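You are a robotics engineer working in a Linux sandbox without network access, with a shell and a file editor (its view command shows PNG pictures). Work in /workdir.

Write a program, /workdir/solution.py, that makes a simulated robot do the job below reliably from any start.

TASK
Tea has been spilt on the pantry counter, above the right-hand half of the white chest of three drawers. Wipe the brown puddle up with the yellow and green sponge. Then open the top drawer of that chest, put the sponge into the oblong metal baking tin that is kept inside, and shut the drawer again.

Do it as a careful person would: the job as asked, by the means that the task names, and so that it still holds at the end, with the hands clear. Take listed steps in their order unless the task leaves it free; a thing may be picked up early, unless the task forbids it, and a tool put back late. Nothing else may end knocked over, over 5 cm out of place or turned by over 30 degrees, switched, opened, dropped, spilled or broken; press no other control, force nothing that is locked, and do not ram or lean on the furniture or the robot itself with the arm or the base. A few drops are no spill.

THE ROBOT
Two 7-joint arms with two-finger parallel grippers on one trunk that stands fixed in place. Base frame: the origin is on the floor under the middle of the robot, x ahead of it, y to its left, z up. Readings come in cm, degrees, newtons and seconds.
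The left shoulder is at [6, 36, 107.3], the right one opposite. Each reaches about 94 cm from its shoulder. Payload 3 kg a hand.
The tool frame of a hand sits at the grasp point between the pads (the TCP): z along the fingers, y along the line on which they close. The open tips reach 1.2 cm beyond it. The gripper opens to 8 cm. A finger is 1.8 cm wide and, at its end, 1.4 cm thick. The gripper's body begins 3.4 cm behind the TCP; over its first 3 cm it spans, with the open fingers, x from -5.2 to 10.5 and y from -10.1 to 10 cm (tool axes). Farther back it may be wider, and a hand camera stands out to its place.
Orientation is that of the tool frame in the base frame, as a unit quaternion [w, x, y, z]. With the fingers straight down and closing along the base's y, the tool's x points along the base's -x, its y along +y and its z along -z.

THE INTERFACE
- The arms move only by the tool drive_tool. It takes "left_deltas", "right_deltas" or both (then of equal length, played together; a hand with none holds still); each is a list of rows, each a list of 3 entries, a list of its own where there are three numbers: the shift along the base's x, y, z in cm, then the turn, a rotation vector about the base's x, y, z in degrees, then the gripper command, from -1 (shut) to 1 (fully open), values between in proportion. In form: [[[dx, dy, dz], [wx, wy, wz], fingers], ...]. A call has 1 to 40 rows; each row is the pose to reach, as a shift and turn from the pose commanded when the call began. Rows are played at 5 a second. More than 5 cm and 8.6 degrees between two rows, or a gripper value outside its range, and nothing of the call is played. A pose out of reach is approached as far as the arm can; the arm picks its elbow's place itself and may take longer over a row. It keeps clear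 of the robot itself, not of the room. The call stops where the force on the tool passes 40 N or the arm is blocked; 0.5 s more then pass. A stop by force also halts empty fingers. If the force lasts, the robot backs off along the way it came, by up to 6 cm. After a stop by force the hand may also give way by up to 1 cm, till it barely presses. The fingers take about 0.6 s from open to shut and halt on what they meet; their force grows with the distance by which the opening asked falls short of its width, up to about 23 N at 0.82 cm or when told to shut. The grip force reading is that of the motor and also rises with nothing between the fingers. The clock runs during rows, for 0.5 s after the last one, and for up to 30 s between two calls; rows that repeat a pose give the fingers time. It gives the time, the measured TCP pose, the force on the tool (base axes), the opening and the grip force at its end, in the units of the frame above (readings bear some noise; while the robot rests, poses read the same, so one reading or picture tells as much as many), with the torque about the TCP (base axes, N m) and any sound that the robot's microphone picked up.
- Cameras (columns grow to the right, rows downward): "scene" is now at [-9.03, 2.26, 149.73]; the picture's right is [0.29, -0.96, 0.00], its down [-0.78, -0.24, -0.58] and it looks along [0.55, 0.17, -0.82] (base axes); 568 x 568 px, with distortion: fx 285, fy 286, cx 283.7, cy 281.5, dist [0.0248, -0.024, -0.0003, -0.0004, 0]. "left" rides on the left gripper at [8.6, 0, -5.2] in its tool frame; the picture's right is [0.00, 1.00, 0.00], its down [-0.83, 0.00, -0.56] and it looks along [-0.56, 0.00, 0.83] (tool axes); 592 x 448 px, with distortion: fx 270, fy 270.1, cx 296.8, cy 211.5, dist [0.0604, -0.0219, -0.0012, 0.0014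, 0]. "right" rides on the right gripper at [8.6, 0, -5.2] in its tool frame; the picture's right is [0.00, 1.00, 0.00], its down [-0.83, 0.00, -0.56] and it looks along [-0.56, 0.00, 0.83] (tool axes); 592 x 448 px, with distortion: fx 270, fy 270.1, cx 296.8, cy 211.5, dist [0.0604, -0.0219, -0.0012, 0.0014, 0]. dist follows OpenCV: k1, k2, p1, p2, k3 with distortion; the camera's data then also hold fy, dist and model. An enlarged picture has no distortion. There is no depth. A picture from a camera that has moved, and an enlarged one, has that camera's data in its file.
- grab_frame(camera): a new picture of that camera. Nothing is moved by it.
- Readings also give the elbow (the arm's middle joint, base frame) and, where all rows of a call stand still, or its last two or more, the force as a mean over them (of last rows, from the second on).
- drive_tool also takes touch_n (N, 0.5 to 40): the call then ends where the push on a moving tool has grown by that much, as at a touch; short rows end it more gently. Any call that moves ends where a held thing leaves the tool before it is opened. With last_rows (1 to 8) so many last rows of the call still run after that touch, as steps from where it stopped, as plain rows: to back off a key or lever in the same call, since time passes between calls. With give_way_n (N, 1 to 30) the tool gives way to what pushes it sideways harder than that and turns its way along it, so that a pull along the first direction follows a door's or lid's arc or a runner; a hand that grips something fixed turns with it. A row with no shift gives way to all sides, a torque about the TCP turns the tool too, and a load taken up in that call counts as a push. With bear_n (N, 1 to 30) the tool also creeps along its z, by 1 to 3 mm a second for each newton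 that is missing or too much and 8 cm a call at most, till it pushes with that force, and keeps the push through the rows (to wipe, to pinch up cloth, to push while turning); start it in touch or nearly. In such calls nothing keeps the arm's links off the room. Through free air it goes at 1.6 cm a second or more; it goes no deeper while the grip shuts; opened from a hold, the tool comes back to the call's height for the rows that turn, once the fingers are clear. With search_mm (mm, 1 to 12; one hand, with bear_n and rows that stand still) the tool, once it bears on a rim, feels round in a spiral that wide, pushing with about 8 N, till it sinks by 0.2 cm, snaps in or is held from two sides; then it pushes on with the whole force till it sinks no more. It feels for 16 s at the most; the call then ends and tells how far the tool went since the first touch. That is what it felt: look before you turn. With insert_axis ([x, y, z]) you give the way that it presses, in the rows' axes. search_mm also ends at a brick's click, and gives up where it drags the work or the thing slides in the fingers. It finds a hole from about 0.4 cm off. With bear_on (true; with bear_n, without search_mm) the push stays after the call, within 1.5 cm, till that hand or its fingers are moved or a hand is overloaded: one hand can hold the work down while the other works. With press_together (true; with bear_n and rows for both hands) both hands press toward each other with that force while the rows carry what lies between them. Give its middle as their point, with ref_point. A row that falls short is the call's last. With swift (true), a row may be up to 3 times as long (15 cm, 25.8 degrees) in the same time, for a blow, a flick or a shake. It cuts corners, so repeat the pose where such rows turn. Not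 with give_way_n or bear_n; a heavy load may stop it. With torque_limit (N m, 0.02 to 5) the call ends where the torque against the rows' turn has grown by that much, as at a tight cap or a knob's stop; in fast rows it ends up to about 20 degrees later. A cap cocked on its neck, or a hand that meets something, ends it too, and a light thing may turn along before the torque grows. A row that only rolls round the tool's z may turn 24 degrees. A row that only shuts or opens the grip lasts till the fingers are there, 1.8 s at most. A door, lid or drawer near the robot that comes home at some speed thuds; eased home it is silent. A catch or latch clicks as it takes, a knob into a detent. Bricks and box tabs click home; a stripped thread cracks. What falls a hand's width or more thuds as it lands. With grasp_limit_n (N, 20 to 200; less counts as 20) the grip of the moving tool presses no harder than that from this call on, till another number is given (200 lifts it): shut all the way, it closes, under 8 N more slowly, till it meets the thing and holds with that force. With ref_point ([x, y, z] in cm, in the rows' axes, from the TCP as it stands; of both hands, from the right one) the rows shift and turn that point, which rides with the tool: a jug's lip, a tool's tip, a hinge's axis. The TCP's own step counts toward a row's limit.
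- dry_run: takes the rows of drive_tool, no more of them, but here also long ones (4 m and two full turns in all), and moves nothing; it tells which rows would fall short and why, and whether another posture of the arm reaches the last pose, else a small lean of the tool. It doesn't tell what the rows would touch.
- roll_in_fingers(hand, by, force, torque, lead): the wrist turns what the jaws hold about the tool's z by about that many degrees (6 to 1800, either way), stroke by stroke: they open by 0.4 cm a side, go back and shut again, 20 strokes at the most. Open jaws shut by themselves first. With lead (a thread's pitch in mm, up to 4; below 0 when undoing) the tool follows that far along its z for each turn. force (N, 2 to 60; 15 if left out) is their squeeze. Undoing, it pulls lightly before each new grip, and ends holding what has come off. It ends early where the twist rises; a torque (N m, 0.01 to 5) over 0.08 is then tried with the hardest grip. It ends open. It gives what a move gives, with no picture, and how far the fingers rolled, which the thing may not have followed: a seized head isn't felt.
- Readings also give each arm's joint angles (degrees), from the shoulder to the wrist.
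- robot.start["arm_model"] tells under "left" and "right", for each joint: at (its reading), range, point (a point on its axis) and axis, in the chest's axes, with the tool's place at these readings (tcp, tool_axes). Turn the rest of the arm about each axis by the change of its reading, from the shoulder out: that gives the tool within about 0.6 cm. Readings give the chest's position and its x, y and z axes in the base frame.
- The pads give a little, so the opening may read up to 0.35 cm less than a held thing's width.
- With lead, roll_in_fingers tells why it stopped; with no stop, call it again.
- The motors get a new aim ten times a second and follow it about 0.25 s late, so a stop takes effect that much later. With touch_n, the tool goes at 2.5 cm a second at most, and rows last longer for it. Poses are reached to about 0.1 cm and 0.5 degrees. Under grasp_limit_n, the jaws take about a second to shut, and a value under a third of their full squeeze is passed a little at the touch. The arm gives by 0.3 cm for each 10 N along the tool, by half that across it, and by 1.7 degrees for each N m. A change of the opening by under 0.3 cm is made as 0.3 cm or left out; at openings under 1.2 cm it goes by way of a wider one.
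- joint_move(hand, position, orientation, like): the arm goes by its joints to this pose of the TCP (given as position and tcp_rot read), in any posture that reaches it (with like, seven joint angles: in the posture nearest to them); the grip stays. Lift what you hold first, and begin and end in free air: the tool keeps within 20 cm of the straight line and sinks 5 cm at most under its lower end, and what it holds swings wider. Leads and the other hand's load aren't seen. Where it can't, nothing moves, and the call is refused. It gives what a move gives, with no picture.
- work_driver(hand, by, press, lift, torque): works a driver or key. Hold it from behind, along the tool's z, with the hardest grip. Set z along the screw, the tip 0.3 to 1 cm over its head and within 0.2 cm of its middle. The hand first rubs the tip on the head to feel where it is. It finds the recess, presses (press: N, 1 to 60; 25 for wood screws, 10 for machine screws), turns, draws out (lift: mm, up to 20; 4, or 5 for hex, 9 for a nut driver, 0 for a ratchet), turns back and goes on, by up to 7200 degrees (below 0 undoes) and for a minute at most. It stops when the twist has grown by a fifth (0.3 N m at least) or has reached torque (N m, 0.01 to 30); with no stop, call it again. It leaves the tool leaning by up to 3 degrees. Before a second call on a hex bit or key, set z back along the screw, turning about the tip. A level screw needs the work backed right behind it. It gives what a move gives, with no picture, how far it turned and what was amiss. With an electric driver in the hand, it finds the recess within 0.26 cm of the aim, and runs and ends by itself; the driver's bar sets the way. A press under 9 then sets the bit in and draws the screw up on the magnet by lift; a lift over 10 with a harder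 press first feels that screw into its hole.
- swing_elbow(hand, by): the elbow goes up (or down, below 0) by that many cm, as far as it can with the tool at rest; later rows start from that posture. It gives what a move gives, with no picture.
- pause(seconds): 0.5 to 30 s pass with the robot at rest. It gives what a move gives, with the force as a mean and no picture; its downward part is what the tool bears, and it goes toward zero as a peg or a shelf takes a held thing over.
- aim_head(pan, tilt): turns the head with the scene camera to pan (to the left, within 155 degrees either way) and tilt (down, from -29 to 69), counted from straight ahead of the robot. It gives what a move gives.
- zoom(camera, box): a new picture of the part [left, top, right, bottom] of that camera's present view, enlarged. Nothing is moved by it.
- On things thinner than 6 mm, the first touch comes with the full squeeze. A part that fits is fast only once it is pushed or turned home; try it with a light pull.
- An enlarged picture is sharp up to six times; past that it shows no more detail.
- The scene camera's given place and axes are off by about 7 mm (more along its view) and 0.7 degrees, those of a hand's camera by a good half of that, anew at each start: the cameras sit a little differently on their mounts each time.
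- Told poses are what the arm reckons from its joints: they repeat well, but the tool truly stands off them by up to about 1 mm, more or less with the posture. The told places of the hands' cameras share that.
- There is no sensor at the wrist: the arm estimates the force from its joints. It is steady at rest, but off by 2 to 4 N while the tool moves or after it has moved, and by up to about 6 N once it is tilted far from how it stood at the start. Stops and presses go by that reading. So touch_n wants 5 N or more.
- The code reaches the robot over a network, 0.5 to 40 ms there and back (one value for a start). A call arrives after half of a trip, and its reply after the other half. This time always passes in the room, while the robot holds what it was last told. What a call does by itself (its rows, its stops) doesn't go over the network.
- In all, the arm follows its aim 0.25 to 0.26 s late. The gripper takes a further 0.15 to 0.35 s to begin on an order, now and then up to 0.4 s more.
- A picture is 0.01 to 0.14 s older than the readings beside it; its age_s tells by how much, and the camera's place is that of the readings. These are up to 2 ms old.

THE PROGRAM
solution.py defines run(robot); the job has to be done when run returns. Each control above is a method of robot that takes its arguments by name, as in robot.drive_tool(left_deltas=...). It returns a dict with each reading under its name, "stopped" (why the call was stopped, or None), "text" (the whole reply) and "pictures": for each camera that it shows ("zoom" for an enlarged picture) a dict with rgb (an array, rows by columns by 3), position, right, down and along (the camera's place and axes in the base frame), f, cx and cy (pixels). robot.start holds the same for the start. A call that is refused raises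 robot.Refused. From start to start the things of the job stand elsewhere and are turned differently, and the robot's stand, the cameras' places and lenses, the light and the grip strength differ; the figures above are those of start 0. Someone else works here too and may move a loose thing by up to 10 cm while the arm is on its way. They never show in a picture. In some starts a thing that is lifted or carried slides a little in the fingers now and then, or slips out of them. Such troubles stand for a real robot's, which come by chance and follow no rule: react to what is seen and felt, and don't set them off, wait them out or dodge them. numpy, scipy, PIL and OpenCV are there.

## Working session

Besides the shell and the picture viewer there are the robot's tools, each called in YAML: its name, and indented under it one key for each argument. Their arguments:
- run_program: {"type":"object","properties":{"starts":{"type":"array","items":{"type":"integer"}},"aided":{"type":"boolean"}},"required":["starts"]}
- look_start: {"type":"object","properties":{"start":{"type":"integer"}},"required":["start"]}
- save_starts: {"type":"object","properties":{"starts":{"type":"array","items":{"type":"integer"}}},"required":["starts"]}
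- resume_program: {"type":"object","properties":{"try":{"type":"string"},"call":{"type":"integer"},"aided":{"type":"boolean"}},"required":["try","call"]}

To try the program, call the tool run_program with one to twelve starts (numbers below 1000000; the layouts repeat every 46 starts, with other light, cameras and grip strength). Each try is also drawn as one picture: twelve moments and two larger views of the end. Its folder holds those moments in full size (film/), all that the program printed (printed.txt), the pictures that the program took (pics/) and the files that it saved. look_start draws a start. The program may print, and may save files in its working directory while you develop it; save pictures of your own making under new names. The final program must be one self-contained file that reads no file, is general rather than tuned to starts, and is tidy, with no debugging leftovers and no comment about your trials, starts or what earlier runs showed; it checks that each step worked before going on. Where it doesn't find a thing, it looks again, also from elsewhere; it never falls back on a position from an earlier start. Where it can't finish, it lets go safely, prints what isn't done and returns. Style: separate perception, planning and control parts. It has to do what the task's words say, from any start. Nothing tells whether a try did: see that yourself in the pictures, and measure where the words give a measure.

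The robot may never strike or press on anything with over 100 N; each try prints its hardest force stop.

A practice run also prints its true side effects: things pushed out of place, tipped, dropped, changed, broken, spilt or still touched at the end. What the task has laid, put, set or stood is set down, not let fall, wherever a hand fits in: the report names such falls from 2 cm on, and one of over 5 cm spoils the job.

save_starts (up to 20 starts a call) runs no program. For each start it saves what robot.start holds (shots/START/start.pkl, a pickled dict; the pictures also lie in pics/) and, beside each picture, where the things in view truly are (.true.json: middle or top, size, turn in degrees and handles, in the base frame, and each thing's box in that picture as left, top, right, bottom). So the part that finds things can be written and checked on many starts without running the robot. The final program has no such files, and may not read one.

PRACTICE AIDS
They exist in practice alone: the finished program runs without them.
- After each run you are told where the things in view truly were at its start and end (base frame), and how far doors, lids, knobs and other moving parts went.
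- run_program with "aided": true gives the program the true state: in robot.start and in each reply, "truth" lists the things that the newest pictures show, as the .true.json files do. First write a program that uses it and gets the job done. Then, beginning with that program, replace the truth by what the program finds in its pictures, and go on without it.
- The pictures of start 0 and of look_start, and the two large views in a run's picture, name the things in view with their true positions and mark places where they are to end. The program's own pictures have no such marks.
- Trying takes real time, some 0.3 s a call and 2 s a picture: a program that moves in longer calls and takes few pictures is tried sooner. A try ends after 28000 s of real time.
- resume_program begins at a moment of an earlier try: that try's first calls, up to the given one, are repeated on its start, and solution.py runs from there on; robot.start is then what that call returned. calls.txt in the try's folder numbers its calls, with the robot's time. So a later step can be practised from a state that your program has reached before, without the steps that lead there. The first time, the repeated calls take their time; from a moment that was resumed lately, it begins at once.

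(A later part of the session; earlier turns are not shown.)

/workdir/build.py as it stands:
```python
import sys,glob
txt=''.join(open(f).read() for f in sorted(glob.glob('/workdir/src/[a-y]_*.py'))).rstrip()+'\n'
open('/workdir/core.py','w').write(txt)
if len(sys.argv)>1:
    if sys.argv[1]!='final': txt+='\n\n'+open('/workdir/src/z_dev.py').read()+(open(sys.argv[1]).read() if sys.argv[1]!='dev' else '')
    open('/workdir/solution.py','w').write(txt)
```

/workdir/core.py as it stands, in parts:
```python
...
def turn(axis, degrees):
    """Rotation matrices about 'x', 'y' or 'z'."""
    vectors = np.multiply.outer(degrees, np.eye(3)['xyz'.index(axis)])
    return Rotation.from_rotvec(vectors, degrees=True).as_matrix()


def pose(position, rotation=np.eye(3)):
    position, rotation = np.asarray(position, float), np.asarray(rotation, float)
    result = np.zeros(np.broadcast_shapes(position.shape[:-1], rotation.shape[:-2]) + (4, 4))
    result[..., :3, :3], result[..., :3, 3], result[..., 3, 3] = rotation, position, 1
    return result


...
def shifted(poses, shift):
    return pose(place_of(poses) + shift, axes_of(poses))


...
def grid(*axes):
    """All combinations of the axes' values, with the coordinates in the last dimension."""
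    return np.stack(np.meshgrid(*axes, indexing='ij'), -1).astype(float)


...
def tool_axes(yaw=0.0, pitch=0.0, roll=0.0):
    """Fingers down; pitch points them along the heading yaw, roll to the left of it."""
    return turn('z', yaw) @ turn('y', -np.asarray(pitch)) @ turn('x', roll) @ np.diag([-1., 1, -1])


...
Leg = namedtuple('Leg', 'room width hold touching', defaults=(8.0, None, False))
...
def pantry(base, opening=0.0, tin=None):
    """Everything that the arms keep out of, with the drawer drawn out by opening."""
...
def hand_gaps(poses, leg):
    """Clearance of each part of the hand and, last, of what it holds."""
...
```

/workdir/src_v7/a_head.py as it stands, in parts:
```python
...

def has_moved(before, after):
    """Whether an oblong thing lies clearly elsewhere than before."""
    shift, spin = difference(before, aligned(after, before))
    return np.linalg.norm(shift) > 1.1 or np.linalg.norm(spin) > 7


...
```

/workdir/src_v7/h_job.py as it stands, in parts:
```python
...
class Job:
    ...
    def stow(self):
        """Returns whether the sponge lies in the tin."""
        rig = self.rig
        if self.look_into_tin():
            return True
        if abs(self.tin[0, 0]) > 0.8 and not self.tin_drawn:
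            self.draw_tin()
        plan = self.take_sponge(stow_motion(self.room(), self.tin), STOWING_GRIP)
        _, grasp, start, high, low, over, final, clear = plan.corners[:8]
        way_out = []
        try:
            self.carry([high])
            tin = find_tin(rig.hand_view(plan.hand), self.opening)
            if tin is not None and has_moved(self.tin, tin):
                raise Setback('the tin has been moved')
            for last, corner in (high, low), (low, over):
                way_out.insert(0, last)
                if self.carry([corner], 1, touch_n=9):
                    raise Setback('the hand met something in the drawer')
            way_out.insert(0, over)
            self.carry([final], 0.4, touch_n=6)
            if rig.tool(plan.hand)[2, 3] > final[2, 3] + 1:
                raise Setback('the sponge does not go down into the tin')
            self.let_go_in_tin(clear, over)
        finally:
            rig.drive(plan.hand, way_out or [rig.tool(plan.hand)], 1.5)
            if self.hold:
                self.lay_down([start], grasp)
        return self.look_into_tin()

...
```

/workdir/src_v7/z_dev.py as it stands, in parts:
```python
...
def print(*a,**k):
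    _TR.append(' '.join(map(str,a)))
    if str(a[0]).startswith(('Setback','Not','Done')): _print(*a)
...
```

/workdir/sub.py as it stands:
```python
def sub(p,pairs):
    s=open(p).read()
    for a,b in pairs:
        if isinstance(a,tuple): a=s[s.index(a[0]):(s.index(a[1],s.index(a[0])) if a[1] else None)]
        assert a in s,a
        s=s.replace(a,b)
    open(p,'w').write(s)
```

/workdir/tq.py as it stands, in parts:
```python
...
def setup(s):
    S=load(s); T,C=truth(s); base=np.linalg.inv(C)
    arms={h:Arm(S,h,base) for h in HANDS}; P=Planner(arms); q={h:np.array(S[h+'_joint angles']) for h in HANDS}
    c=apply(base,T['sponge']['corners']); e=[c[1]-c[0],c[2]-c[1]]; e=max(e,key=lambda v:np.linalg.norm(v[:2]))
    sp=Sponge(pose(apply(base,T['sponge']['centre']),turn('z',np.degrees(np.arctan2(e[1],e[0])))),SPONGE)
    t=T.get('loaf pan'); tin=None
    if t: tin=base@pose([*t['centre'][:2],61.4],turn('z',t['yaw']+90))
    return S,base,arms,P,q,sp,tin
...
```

View /workdir/v/a.png

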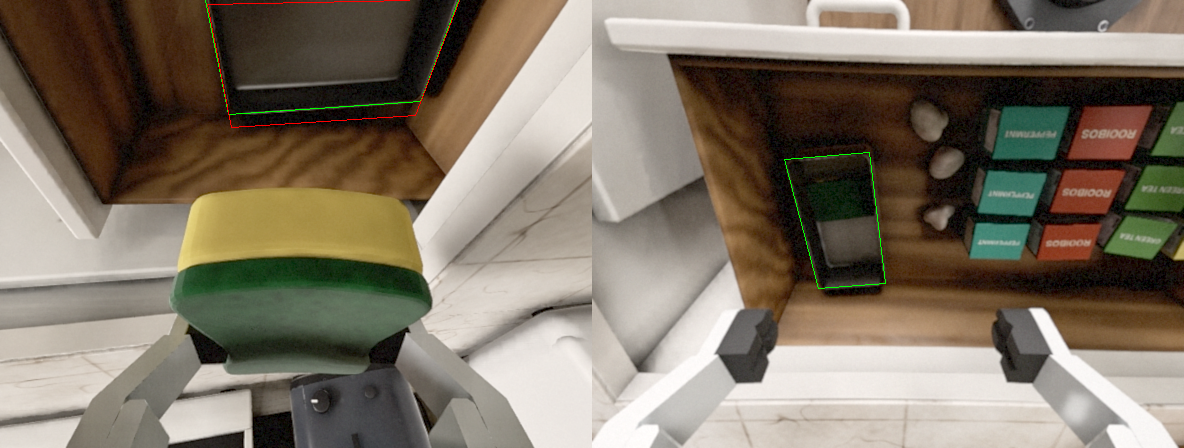

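```bash
cd /workdir && export OMP_NUM_THREADS=1 && cat > e.py <<'E'
from sub import sub
sub('src/a_head.py',[
('def has_moved(before, after):','def has_moved(before, after, tolerance=1.1):'),
('np.linalg.norm(shift) > 1.1 or','np.linalg.norm(shift) > tolerance or')])
sub('src/h_job.py',[('has_moved(self.tin, tin):','has_moved(self.tin, tin, tolerance=2.2):')])
E
python3 e.py && python3 build.py final && cp -r src src_v8; ls runs/025_start16 runs/025_start16/film; cut -c1-170 runs/025_start16/printed.txt | tail -45; cat sb.py st.py | head -80
```

```text
runs/025_start16:
calls.txt
film.png
log.pkl
printed.txt
solution.py
trace.txt
Not done: put the sponge into the tin (neither hand finds a way to take the sponge there).
from diag import *
import multiprocessing as mp, io, contextlib
def one(s):
    S,base,arms,P,q,sp,tin=setup(s); W=free_travel(base); W-=0.8*(W<25); room=pantry(base); out=''
    for h in HANDS: q[h]=P.plan_for(h,rest_motion(room,base,h),q[h],arms[other[h]].spheres(q[other[h]])).joints
    tin=shifted(tin,[-W,0,0]); r=pantry(base,W,tin)
    m=after_pick(r,Sponge(pose([8,-6.5,89.1]),SPONGE),stow_motion(r,tin),STOWING_GRIP)
    for h in HANDS:
        o=arms[other[h]].spheres(q[other[h]]); t=time.time(); p=P.plan_for(h,m,q[h],o)
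        v=dict(zip(m.ranges,last['v'][0])); c,legs,_=P.trace(m,last['v']); sp=c[0,6]@legs[1].hold.pose[0]
        out+='%2d %-5s %s %5.0f lean %3.0f along %4.1f q%d skew %3.0f nose %3.0f bank %3.0f drop %.1f fall %.1f %s %.0fs\n'%(s,h,'ok ' if p else 'NO ',(last['d']**2).sum(),v['lean'],v['along'],round(v['quarter']),v['skew'],np.degrees(np.arcsin(abs(sp[2,0]))),v['bank'],v['drop'],sp[2,3]-63.4,desc(c[0,6]),time.time()-t)
    return out
if __name__=='__main__':
    with mp.Pool(2) as p: print(''.join(p.map(one,[int(x) for x in sys.argv[1:]],1)))
from diag import *
import multiprocessing as mp
def one(s):
    S,base,arms,P,q,sp,tin=setup(s); W=free_travel(base); W-=0.8*(W<25); room=pantry(base); out=''
    for h in HANDS: q[h]=P.plan_for(h,rest_motion(room,base,h),q[h],arms[other[h]].spheres(q[other[h]])).joints
    tin=shifted(tin,[-W,0,0]); r=pantry(base,W,tin)
    m=tin_motion(r,tin); out+='%d tin %s yaw %.0f\n'%(s,tin[:2,3].round(1),np.degrees(np.arctan(tin[1,0]/tin[0,0])))
    for h in HANDS:
        o=arms[other[h]].spheres(q[other[h]]); t=time.time(); p=P.plan_for(h,m,q[h],o)
        c,legs,_=P.trace(m,last['v'])
        out+='   %-5s %s %5.0f %s pull %s route %s %.0fs\n'%(h,'ok ' if p else 'NO ',(last['d']**2).sum(),desc(c[0,3]),(c[0,4,:2,3]-c[0,3,:2,3]).round(1),p and P.route(h,q[h],p.joints,Leg(r,8),o) is not None,time.time()-t)
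    return out
if __name__=='__main__':
    with mp.Pool(2) as p: print(''.join(p.map(one,[int(x) for x in sys.argv[1:]],1)))ls: cannot access 'runs/025_start16/film': No such file or directory
```

View /workdir/runs/025_start16/film.png

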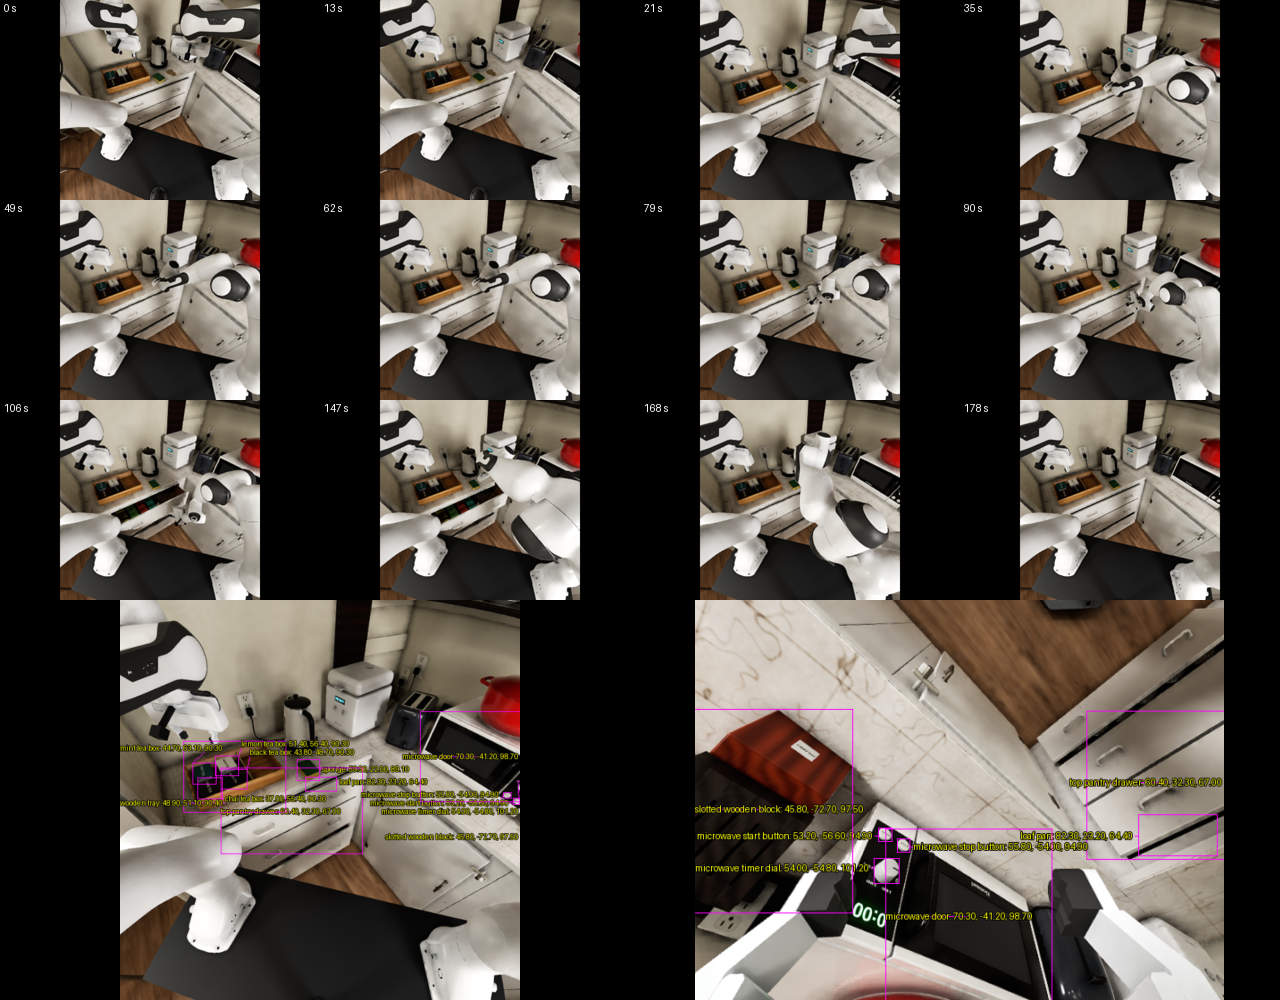

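```bash
cd /workdir && export OMP_NUM_THREADS=1 && cat diag.py; grep -n -A40 "plan right pull_handle" runs/025_start16/trace.txt | cut -c1-190 | head -50; ls; ls shots | tr '\n' ' '
```

```text
from tq import *
import core
last={}
_rate=Planner.rate
def rate(self,arm,motion,values,now=None,others=None):
    r=_rate(self,arm,motion,values,now,others); last.update(d=r[0],v=r[1],m=motion); return r
Planner.rate=rate
def forced(P,h,m,q,o):
    p=P.plan_for(h,m,q,o); c,legs,_=P.trace(m,last['v'])
    print('   ',{k:round(float(x),1) for k,x in zip(m.ranges,last['v'][0])},'feasible' if p else 'INFEASIBLE')
    return Plan(h,c[0],legs,last['v'][0,-7:],(last['d']**2).sum())
def diag(arm,plan,others):
    poses,ends=interpolate(plan.corners,1.0,4); q=plan.joints[None]; Q=[]
    for p in poses:
        q,_=arm.inverse(p[None],q,10); Q.append(q[0])
    Q=np.array(Q)
    for i,leg in enumerate(plan.legs):
        m=slice(ends[i],ends[i+1]+1); g=hand_gaps(poses[m][None],leg)[0].min(0)
        c=arm.spheres(Q[m]); sg=np.min([point_gaps(c,gr)-arm.radii for gr in leg.room[1:]],0).min(0)[2:15]
        print('    leg',i,desc(plan.corners[i+1]),'fing %.1f'%g[:6].min(),'hand',' '.join('%.1f'%x for x in g[6:12]),'load %.1f'%g[-1],'arm %.1f(%d)'%(arm.gaps(Q[m],leg.room,others).min(),sg.argmin()+2),'slack %.0f(j%d)'%(np.minimum(Q[m]-arm.low,arm.high-Q[m]).min(),np.minimum(Q[m]-arm.low,arm.high-Q[m]).min(0).argmin()+1),'str %.1f'%arm.stretch(poses[m]).max())
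if __name__=='__main__':
  what=sys.argv[1]; s=int(sys.argv[2]); S,base,arms,P,q,sp,tin=setup(s); W=free_travel(base); room=pantry(base)
  for h in HANDS: q[h]=P.plan_for(h,rest_motion(room,base,h),q[h],arms[other[h]].spheres(q[other[h]])).joints
  tin=shifted(tin,[-W,0,0]); r=pantry(base,W,tin)
  if what=='stow': m=after_pick(r,Sponge(pose([8,-6.5,89.1]),SPONGE),stow_motion(r,tin),STOWING_GRIP); print('tin',desc(tin@pose([0,0,0],tool_axes())))
  if what=='fetch': m=after_pick(room,sp,set_down_motion(room),FETCHING_GRIP)
  for h in sys.argv[3:]:
    o=arms[other[h]].spheres(q[other[h]]); t=time.time(); p=forced(P,h,m,q[h],o)
    print(h,'%.1f in %.0fs'%(p.cost,time.time()-t),p.joints.round(),'fall %.1f'%((p.corners[6]@p.legs[1].hold.pose[0])[2,3]-63.4)); diag(arms[h],p._replace(corners=p.corners[:9],legs=p.legs[:8]),o)
52:plan right pull_handle 3.8 in 1s (-4.9 -21.1 71.9|0.94 0.15 -0.32|-82) (0.7 -20.2 70.0|0.94 0.15 -0.32|-82) (-11.4 -20.2 70.0|0.94 0.15 -0.32|-82) (-15.1 -20.8 71.2|0.94 0.15 -0.32|-82)
53-  #38 follow right [[28, 52, 2, 108, 151, 54, -78]]
54-  #39 83s r (-4.9 -21.1 71.9|0.94 0.15 -0.32|-82) w2.2/0.0 F[-3, -5, 2] q[28, 52, 2, 108, 150, 53, -79]  
55-  #40 84s r (-2.6 -20.7 71.0|0.94 0.15 -0.32|-82) w2.2/0.1 F[-4, -5, 4] q[29, 56, 3, 102, 151, 51, -78] {'touch_n': 8} 
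56-  #41 88s r (0.8 -20.1 69.9|0.94 0.15 -0.32|-82) w2.2/0.0 F[-4, -7, 4] q[31, 61, 3, 93, 151, 47, -76] {'touch_n': 6} stopped in row 14 (right hand): the force on the tool changed by as mu
57-  #42 88s r (0.7 -20.2 70.0|0.93 0.15 -0.32|-82) w2.2/0.1 F[-3, -7, 2] q[31, 60, 3, 93, 151, 47, -77]  
58-  #43 90s r (0.7 -20.2 70.0|0.93 0.15 -0.32|-82) w1.7/0.0 F[-3, -7, 2] q[31, 60, 3, 93, 151, 47, -77] {'give_way_n': 5} 
59-  #44 92s r (0.7 -20.2 70.0|0.93 0.15 -0.32|-82) w1.3/0.1 F[-3, -7, 2] q[31, 60, 3, 93, 151, 47, -77] {'give_way_n': 5} 
60-  #45 94s r (0.8 -20.2 70.1|0.93 0.15 -0.32|-82) w1.1/24.2 F[-2, -6, 5] q[31, 60, 3, 93, 151, 47, -77] {'give_way_n': 5} 
61-  TRUTH loaf pan #46 [ 13.2 -21.9  64.4]
62-  #46 99s r (-11.0 -20.1 70.1|0.94 0.15 -0.32|-82) w1.1/24.2 F[4, -3, 5] q[26, 50, 2, 119, 152, 61, -84] {'touch_n': 34} 
63-  #47 100s r (-11.3 -20.1 70.1|0.94 0.15 -0.32|-82) w1.1/24.1 F[5, -2, 5] q[26, 50, 2, 119, 151, 61, -84] {'touch_n': 10} 
64-  #48 102s r (-11.3 -20.1 70.1|0.94 0.15 -0.32|-82) w2.2/0.1 F[-3, -5, 4] q[26, 50, 2, 119, 151, 61, -84]  
65-  #49 103s r (-15.3 -20.9 71.3|0.93 0.15 -0.33|-82) w2.2/0.1 F[-2, -5, 3] q[24, 46, 1, 127, 149, 64, -84]  
66-plan right views 1.1 in 0s (-15.1 -20.1 95.7|-0.13 -0.00 -0.99|1) (-15.1 -20.1 95.7|-0.13 -0.00 -0.99|1)
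67-  #53 follow right [[51, 55, -15, 122, 104, 84, -67], [104, 64, -88, 111, 60, 84, -50]]
68-  #54 112s r (-15.1 -20.2 95.7|-0.13 -0.00 -0.99|1) w8.0/0.0 F[-1, -1, -1] q[104, 60, -86, 111, 57, 81, -48]  
69-  view 8 #55 right views
70-  opening 12.000000000000012
71-  view 9 #56 right views
72-  tin (12.60 -21.90 61.40 yaw 89.8)
73-  in tin False
74-plan right views 0.0 in 0s (-5.4 -14.2 104.8|0.21 0.00 -0.98|1) (-5.4 -14.2 104.8|0.21 0.00 -0.98|1)
75-  #57 follow right [[107, 50, -85, 103, 59, 68, -39]]
76-  #58 115s r (-5.4 -14.3 104.7|0.21 0.00 -0.98|1) w8.0/0.1 F[0, -2, 1] q[106, 47, -82, 104, 56, 65, -38]  
77-  view 10 #59 right views
78-  sponge ('(7.75 -6.67 89.10 yaw 180.0)', array([9. , 6.2, 3.2]))
79-plan right take_sponge None
80-plan left take_sponge None
81-plan right take_sponge None
82-plan left take_sponge None
83-plan right take_sponge None
84-plan left take_sponge None
85-plan right take_sponge None
86-plan left take_sponge None
87-plan right take_sponge None
88-plan left take_sponge None
89-plan right take_sponge None
90-plan left take_sponge None
91-plan right take_sponge None
92-plan left take_sponge None
__pycache__
build.py
cal.py
ce.py
core.py
devlib.py
diag.py
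e.py
fs.py
hH.py
kin.py
lv.py
mk5.py
mont.py
mp.py
nd.py
nd2.py
pics
pud.py
rect.py
runs
sb.py
sb2.py
sb3.py
shots
sl.py
solution.py
src
src_v1
src_v2
src_v3
src_v4
src_v5
src_v6
src_v7
src_v8
st.py
start0
sub.py
t1.py
t2.py
t3.py
t4.py
t5.py
t6.py
tab.py
ti.py
to.py
tp.py
tq.py
tt.py
tv.py
v
wp.py
ws.py
wv.py
x1.py
x2.py
x3.py
x4.py
x5.py
x6.py
x7.py
x8.py
0 1 10 11 12 13 14 15 16 17 18 19 2 20 21 22 23 24 25 26 27 28 29 3 30 31 32 33 4 5 6 7 8 9 
```

```bash
cd /workdir && cat hH.py tq.py; tail -30 runs/007_start16/printed.txt | cut -c1-200; tail -20 runs/006_start16/printed.txt | cut -c1-200
```

```text
from tq import *
S,base,arms,P,q,sp,tin=setup(16); W=13.0; print(free_travel(base), tin[:3,3])
tin=shifted(tin,[-W,0,0]); room=pantry(base,W,tin)[1:]
rng=np.random.default_rng(int(sys.argv[1])); N=1500
leg=Leg(room,3.2)
def gap(T): return hand_gaps(T[:,None],leg)[:,0,:-1].min(1)
T=pose(np.c_[rng.uniform(-8,-2,N*8),rng.uniform(-22,-12,N*8),rng.uniform(80,95,N*8)],tool_axes(rng.uniform(-100,100,N*8),rng.uniform(0,75,N*8))@turn('z',rng.uniform(-180,180,N*8)))
T=T[gap(T)>0.3][:N]; N=len(T)
obj=lambda T:np.where(T[:,2,3]>82,np.minimum(T[:,0,3],-2),T[:,0,3])-1.0*np.abs(T[:,2,3]-70)-np.maximum(np.abs(T[:,1,3]+20)-7,0)
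for it in range(2500):
    temp=0.5*(1-it/2500)+0.02
    s=rng.choice([0.15,0.4],N)[:,None]
    U=pose(place_of(T)+rng.normal(0,1,(N,3))*s,Rotation.from_rotvec(rng.normal(0,4,(N,3))*s,degrees=True).as_matrix()@axes_of(T))
    ok=(gap(U)>0.3)&(obj(U)-obj(T)>temp*np.log(rng.random(N)))
    T[ok]=U[ok]
o=obj(T)
for i in np.argsort(-o)[[0,1,2,3,5,10,20,40,80,160,320]]: print('%.1f'%o[i],place_of(T[i]).round(1),'z',T[i,:3,2].round(2),'x',T[i,:3,0].round(2),'y',T[i,:3,1].round(2),'cam',apply(T[i],[8.6,0,-6]).round(1))
from tp import *
import sys
def setup(s):
    S=load(s); T,C=truth(s); base=np.linalg.inv(C)
    arms={h:Arm(S,h,base) for h in HANDS}; P=Planner(arms); q={h:np.array(S[h+'_joint angles']) for h in HANDS}
    c=apply(base,T['sponge']['corners']); e=[c[1]-c[0],c[2]-c[1]]; e=max(e,key=lambda v:np.linalg.norm(v[:2]))
    sp=Sponge(pose(apply(base,T['sponge']['centre']),turn('z',np.degrees(np.arctan2(e[1],e[0])))),SPONGE)
    t=T.get('loaf pan'); tin=None
    if t: tin=base@pose([*t['centre'][:2],61.4],turn('z',t['yaw']+90))
    return S,base,arms,P,q,sp,tin
def desc(T):
    R=T[:3,:3]; x=-R[:,0]; z=R[:,2]
    return '(%.1f %.1f %.1f) z=(%.2f %.2f %.2f) head %.0f'%(*T[:3,3],*z,np.degrees(np.arctan2(x[1],x[0])))
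other={'left':'right','right':'left'}
if __name__=='__main__':
  for s in map(int,sys.argv[2:]):
    S,base,arms,P,q,sp,tin=setup(s); room=pantry(base); W=free_travel(base); rooms=lambda o:pantry(base,o)
    print('start',s,'robot',base[:2,3].round(1),'travel',W,'sponge',desc(sp.pose@pose([0,0,0],tool_axes())))
    def run(name,m,k,hands=HANDS):
        out={}
        if name not in sys.argv[1] and name!='rest': return
        for h in hands:
            t=time.time(); o=arms[other[h]].spheres(q[other[h]]); p=P.plan_for(h,m,q[h],o); t1=time.time()
            if p is None: print('  %-6s %-5s none'%(name,h)); continue
            r=P.route(h,q[h],p.joints,p.legs[0]._replace(touching=False),o)
            x=''
            if name=='stow': x='fall %.1f'%((p.corners[6]@p.legs[1].hold.pose[0])[2,3]-63.2)
            if name!='rest' or 'rest' in sys.argv[1]: print('  %-6s %-5s %5.1f %.0fs route %s'%(name,h,p.cost,t1-t,r and len(r)),*[desc(p.corners[i]) for i in k],x); 
            out[h]=p
        return out
    for h in HANDS: q[h]=run('rest',rest_motion(room,base,h),[0],[h])[h].joints
    run('look',look_motion(room,np.array([-15,-14,108.]),np.array([8,-14,87.])),[0])
    a=np.linspace(0,6.28,20); tea=np.c_[10.5+5*np.cos(a),-16.7+3.7*np.sin(a)]
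    run('wipe',after_pick(room,sp,wipe_motion(room,tea),WIPING_GRIP),[7])
    run('handle',handle_motion(rooms,0,W),[2])
    run('hook',hook_motion(rooms,10,W),[1])
    if tin is not None:
        tin=shifted(tin,[-W,0,0]); r=pantry(base,W,tin); print('  tin',desc(tin@pose([0,0,0],tool_axes())))
        run('stow',after_pick(r,Sponge(pose([8,-6.5,89.1]),SPONGE),stow_motion(r,tin),STOWING_GRIP),[6])
    run('shut',shut_motion(rooms,W),[2])
1.5 left [ 35  35 122] -> [34.99, 34.99, 122.0] F [2.4, 4.2, 3.2] w 8.0 0.1 q [-2.2, -48.7, 2.7, 138.5, 1.9, 90.0, -0.3] elbow [-12.29, 34.91, 134.3] None {}
[  74.   71.  -37.   92. -152.   32.  -76.]
like [ 50.  11.  -3. 109. -37.  70.   4.]
3.3 right [ 53.1   0.2 106.3] -> [53.12, 0.3, 106.21] F [2.7, -0.2, -1.3] w 8.0 0.2 q [47.9, 11.0, -0.6, 108.4, -37.7, 70.0, 4.7] elbow [15.51, -25.61, 136.71] None {}
like [ 62.  18. -11. 116. -74.  64. -35.]
4.9 right [ 55.2   2.1 100.3] -> [55.18, 2.05, 100.22] F [4.6, -1.2, -1.8] w 8.0 0.1 q [60.1, 18.3, -9.1, 116.0, -74.8, 64.4, -34.6] elbow [15.9, -21.32, 134.7] None {}
like [  71.   39.  -23.  113. -113.   52.  -56.]
6.5 right [58.8  6.4 87.3] -> [58.8, 6.41, 87.31] F [3.2, -3.1, -0.1] w 8.0 0.0 q [69.5, 38.9, -22.2, 112.6, -113.6, 52.5, -55.8] elbow [18.0, -13.01, 127.11] None {}
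like [  79.   60.  -36.  109. -153.   40.  -77.]
8.1 right [57.4  4.1 72.7] -> [57.46, 4.08, 72.64] F [2.6, -3.2, 1.8] w 8.0 0.1 q [78.4, 59.4, -35.2, 109.3, -153.1, 39.7, -77.3] elbow [16.78, -6.98, 117.6] None {}
10.4 right [60.   5.2 71.6] -> [60.03, 5.2, 71.61] F [2.3, -4.0, 1.1] w 3.99 0.0 q [75.2, 63.1, -34.4, 102.5, -152.7, 38.0, -78.0] elbow [18.5, -7.0, 115.62] None {}
12.6 right [63.6  6.8 70.1] -> [63.59, 6.73, 70.13] F [2.3, -3.5, 2.6] w 3.99 0.0 q [70.2, 68.3, -33.5, 91.6, -152.6, 33.5, -79.4] elbow [21.11, -7.48, 112.61] None {}
14.9 right [63.6  6.7 70.1] -> [63.61, 6.78, 70.23] F [3.7, -3.0, 5.2] w 1.09 24.0 q [70.3, 68.3, -33.6, 91.6, -152.5, 33.6, -79.6] elbow [21.11, -7.48, 112.61] None {'left_mean force': [1.26, 1.09, 2
17.0 right [60.8  4.  70.2] -> [60.96, 4.14, 70.24] F [8.4, 1.1, 2.2] w 1.09 24.0 q [73.2, 64.9, -33.7, 101.2, -154.3, 39.0, -76.9] elbow [19.5, -7.09, 114.5] None {}
[ -3.57088924 -20.34346209  70.24      ]
19.1 right [58.1  1.3 70.2] -> [58.17, 1.34, 70.24] F [9.5, -0.4, 2.2] w 1.09 24.4 q [75.9, 61.9, -33.9, 110.2, -155.3, 44.1, -74.8] elbow [18.0, -7.01, 116.1] None {}
[ -7.52361615 -20.35053316  70.24      ]
21.2 right [55.3 -1.5 70.2] -> [55.34, -1.5, 70.23] F [9.7, 0.5, 2.6] w 1.09 24.1 q [78.3, 59.4, -33.9, 118.4, -155.6, 48.9, -73.1] elbow [16.71, -6.9, 117.5] None {}
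[-11.5329116  -20.35760423  70.23      ]
23.9 right [52.5 -4.3 70.2] -> [52.38, -4.49, 70.43] F [4.6, -4.6, 1.0] w 0.0 18.9 q [80.5, 56.9, -33.8, 126.5, -155.5, 53.8, -71.2] elbow [15.49, -6.89, 118.79] stopped in row 5 (right hand): the hel
[-15.74019695 -20.37881743  70.43      ]
7.8 right [ 45 -10 125] -> [44.92, -9.98, 124.96] F [0.4, -0.9, -0.8] w 8.0 0.1 q [32.0, -16.1, 1.5, 109.8, 0.3, 86.2, 33.4] elbow [5.19, -36.3, 139.9] None {}
(array([ 44.92,  -9.98, 124.96]), array([[-0.999996  , -0.00199799,  0.00200199],
       [-0.00200199,  0.999996  , -0.00199799],
       [-0.00199799, -0.00200199, -0.999996  ]]))
11.2 right [ 45 -10 125] -> [45.07, -9.96, 125.02] F [-0.3, -1.7, -0.6] w 8.0 0.1 q [8.8, -17.3, 20.8, 109.6, 6.1, 86.5, 118.5] elbow [3.5, -33.41, 139.8] None {}
(array([ 45.07,  -9.96, 125.02]), array([[ 0.00141243,  0.999998  ,  0.00141442],
       [ 0.999998  , -0.00141442,  0.00141243],
       [ 0.00141442,  0.00141243, -0.999998  ]]))
14.2 right [ 45 -10 125] -> [45.03, -10.02, 124.95] F [0.4, -0.8, -1.1] w 8.0 0.1 q [18.2, -16.4, 13.0, 109.6, 3.6, 86.6, 40.5] elbow [4.3, -34.6, 139.91] None {}
17.3 right [ 45 -10 125] -> [45.0, -10.0, 124.98] F [-0.9, -1.0, -1.1] w 0.0 19.0 q [28.0, -16.0, 4.7, 109.6, 1.5, 86.5, -47.4] elbow [5.0, -35.79, 139.89] None {}
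(array([ 45.  , -10.  , 124.98]), array([[-1.76044900e-01, -9.84378108e-01, -2.81671839e-03],
       [-9.84382106e-01,  1.76044900e-01,  2.49886302e-04],
       [ 2.49886302e-04,  2.81671839e-03, -9.99996002e-01]]))
20.3 right [ 45 -10 125] -> [44.96, -9.99, 125.09] F [0.3, -0.8, -1.7] w 0.0 19.3 q [18.4, -16.7, 12.8, 109.8, 3.7, 86.2, 30.6] elbow [4.11, -34.71, 139.91] None {}
(array([ 44.96,  -9.99, 125.09]), array([[-0.99999   ,  0.00199198,  0.00400396],
       [ 0.00200798,  0.99999   ,  0.00399596],
       [-0.00399596,  0.00400396, -0.999984  ]]))
24.2 right [ 50   0 100] -> [49.94, -0.02, 99.97] F [0.6, -1.4, -1.9] w 8.0 0.0 q [24.1, 8.3, 15.7, 119.4, -3.3, 52.8, -18.5] elbow [16.41, -28.91, 137.39] None {}
25.9 right [45  0 90] -> [45.08, -0.03, 90.04] F [0.8, -0.7, -0.6] w 8.0 0.1 q [22.6, 12.8, 19.8, 131.0, -6.7, 37.1, -52.7] elbow [18.4, -27.79, 136.4] None {}
27.6 right [45  0 90] -> [45.05, 0.01, 89.96] F [-0.9, -1.9, -2.2] w 8.0 0.1 q [17.7, 13.4, 24.8, 130.9, -9.8, 37.3, -90.3] elbow [18.9, -28.29, 136.3] None {}
```

```bash
cd /workdir && export OMP_NUM_THREADS=1 && python3 build.py && (time timeout 550 python3 hH.py 1) 2>&1 | tail -16 &
cd /workdir && export OMP_NUM_THREADS=1 && sleep 2 && cat > h2.py <<'E'
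# planar reachability of the hand (n, z, pitch) through the gap, by flood fill
from tq import *
from scipy import ndimage
S,base,arms,P,q,sp,tin0=setup(16)
for W in 12.2,13.0:
  tin=shifted(tin0,[-W,0,0]); room=pantry(base,W,tin)[1:]; leg=Leg(room,4.0)
  ns=np.arange(-14,14,0.25); zs=np.arange(62,92,0.25); ps=np.arange(-20,110,2.5)
  for spin in 0,180:
    G=np.zeros((len(ps),len(ns),len(zs)))
    for i,p in enumerate(ps):
        T=pose(grid(ns,[-20],zs)[:,0],tool_axes(0,p)@turn('z',spin))
        G[i]=hand_gaps(T,leg)[...,:-1].min(-1)
    for c in 0.6,0.3,0.0,-0.3:
        lab,_=ndimage.label(G>c,np.ones((3,3,3))); R=lab==lab[8,0,-1] if lab[8,0,-1] else lab==lab[8,20,-1]
        out=[]
        for z in 66,68,70,72,74,76:
            k=np.argmin(abs(zs-z)); m=R[:,:,k]
            if m.any(): j=np.flatnonzero(m.any(0)).max(); out.append('z%d: n%.1f p%.0f'%(z,ns[j],ps[m[:,j]].mean()))
        print(W,'tin front %.1f'%(tin[0,3]-5.5),spin,c,out)
E
timeout 550 python3 h2.py; wait
```

```text
12.2 tin front 7.3 0 0.6 ['z74: n-2.8 p10', 'z76: n-2.2 p19']
12.2 tin front 7.3 0 0.3 ['z72: n-14.0 p54', 'z74: n-2.5 p11', 'z76: n-1.2 p5']
12.2 tin front 7.3 0 0.0 ['z66: n-10.8 p90', 'z68: n-10.8 p90', 'z70: n-14.0 p32', 'z72: n-3.0 p-2', 'z74: n-2.0 p14', 'z76: n-0.2 p8']
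12.2 tin front 7.3 0 -0.3 ['z66: n-10.5 p90', 'z68: n-10.5 p90', 'z70: n-13.8 p46', 'z72: n-2.5 p0', 'z74: n-1.8 p15', 'z76: n0.0 p8']
12.2 tin front 7.3 180 0.6 ['z74: n-11.5 p64', 'z76: n-11.2 p4']
12.2 tin front 7.3 180 0.3 ['z72: n-14.0 p54', 'z74: n-11.0 p90', 'z76: n-11.0 p16']
12.2 tin front 7.3 180 0.0 ['z66: n-10.8 p90', 'z68: n-10.8 p90', 'z70: n-14.0 p90', 'z72: n-10.8 p90', 'z74: n-10.8 p58', 'z76: n-10.8 p30']
12.2 tin front 7.3 180 -0.3 ['z66: n-10.5 p90', 'z68: n-10.5 p90', 'z70: n-13.8 p90', 'z72: n-10.5 p90', 'z74: n-10.5 p61', 'z76: n-5.5 p19']
13.0 tin front 6.5 0 0.6 ['z74: n-3.5 p10', 'z76: n-2.2 p2']
13.0 tin front 6.5 0 0.3 ['z72: n-4.8 p-8', 'z74: n-3.2 p11', 'z76: n-1.2 p5']
13.0 tin front 6.5 0 0.0 ['z72: n-4.2 p-5', 'z74: n-2.8 p15', 'z76: n-1.0 p6']
13.0 tin front 6.5 0 -0.3 ['z72: n-3.2 p0', 'z74: n-2.5 p14', 'z76: n0.0 p8']
13.0 tin front 6.5 180 0.6 ['z74: n-12.2 p62', 'z76: n-12.0 p1']
13.0 tin front 6.5 180 0.3 ['z74: n-12.0 p64', 'z76: n-11.8 p2']
13.0 tin front 6.5 180 0.0 ['z72: n-11.5 p90', 'z74: n-11.5 p90', 'z76: n-6.5 p12']
13.0 tin front 6.5 180 -0.3 ['z72: n-11.2 p90', 'z74: n-11.2 p58', 'z76: n-5.8 p6']
12.4 [ 24.99622471 -21.95566556  61.4       ]
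-5.3 [  3.5 -22.7  78.7] z [ 0.93 -0.   -0.36] x [ 0.36 -0.04  0.93] y [-0.02 -1.   -0.04] cam [  0.9 -23.   88.9]
-5.3 [  3.3 -22.2  78.5] z [ 0.93  0.01 -0.37] x [ 0.37 -0.02  0.93] y [-0.   -1.   -0.02] cam [  0.9 -22.3  88.8]
-5.3 [  3.3 -21.   78.5] z [ 0.93  0.   -0.37] x [ 0.37 -0.02  0.93] y [-0.01 -1.   -0.02] cam [  0.9 -21.2  88.8]
-5.3 [  3.4 -21.6  78.7] z [ 0.93 -0.01 -0.36] x [ 0.36 -0.    0.93] y [-0.01 -1.   -0.  ] cam [  0.9 -21.6  88.9]
-5.3 [  3.2 -14.2  78.5] z [ 0.93  0.   -0.37] x [ 0.37 -0.04  0.93] y [-0.01 -1.   -0.04] cam [  0.9 -14.5  88.7]
-5.3 [  3.5 -14.1  78.8] z [ 0.94  0.01 -0.35] x [ 0.35 -0.02  0.93] y [ 0.   -1.   -0.02] cam [  0.9 -14.4  89. ]
-5.3 [  3.2 -13.7  78.6] z [ 0.93 -0.   -0.37] x [ 0.37 -0.02  0.93] y [-0.01 -1.   -0.02] cam [  0.8 -13.9  88.8]
-5.3 [  3.5 -18.9  78.9] z [ 0.94 -0.01 -0.35] x [ 0.35 -0.02  0.94] y [-0.01 -1.   -0.01] cam [  0.9 -19.   89. ]
-5.4 [  3.4 -24.5  78.8] z [ 0.93 -0.   -0.36] x [0.36 0.05 0.93] y [ 0.02 -1.    0.05] cam [  0.9 -24.   89. ]
-5.4 [  3.4 -22.6  78.8] z [ 0.94  0.01 -0.35] x [ 0.35 -0.05  0.93] y [-0.01 -1.   -0.05] cam [  0.8 -23.   89. ]
-5.5 [  3.4 -13.6  78.9] z [ 0.93  0.04 -0.36] x [0.36 0.02 0.93] y [ 0.04 -1.    0.01] cam [  0.9 -13.7  89.1]

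real	0m52.007s
user	0m51.872s
sys	0m0.032s
```

```bash
cd /workdir && python3 build.py final && python3 -c "import ast;ast.parse(open('solution.py').read())" && wc solution.py && awk 'length>120' solution.py; grep -n -i -E "open\(|pickle|truth|print\(|todo:|debug|trial|earlier|sleep" solution.py; python3 -m pyflakes solution.py 2>&1 | head; md5sum solution.py
```

```text
 1510  8573 74893 solution.py
173:        trials = error + grid(*[np.linspace(-span, span, 13)] * 3).reshape(-1, 1, 3)
174:        contrast = sum(sign * view.sample(grey, (seam + [0, sign * width, 0]) * [1, side, 1] - trials)
176:        error = trials[contrast.argmax(), 0]
631:        demerits, trials = rate(np.clip(values + steps * span, low, high).reshape(-1, size))
634:        values = trials[best[np.argsort(cost[best])]]
1349:                print(f'Setback: {setback}.')
1510:    print(f"Not done: {'; '.join(undone)}." if undone else 'Done.')
python3.13: No module named pyflakes
40785abf293b6c3582d6636b10b7a184  solution.py
```

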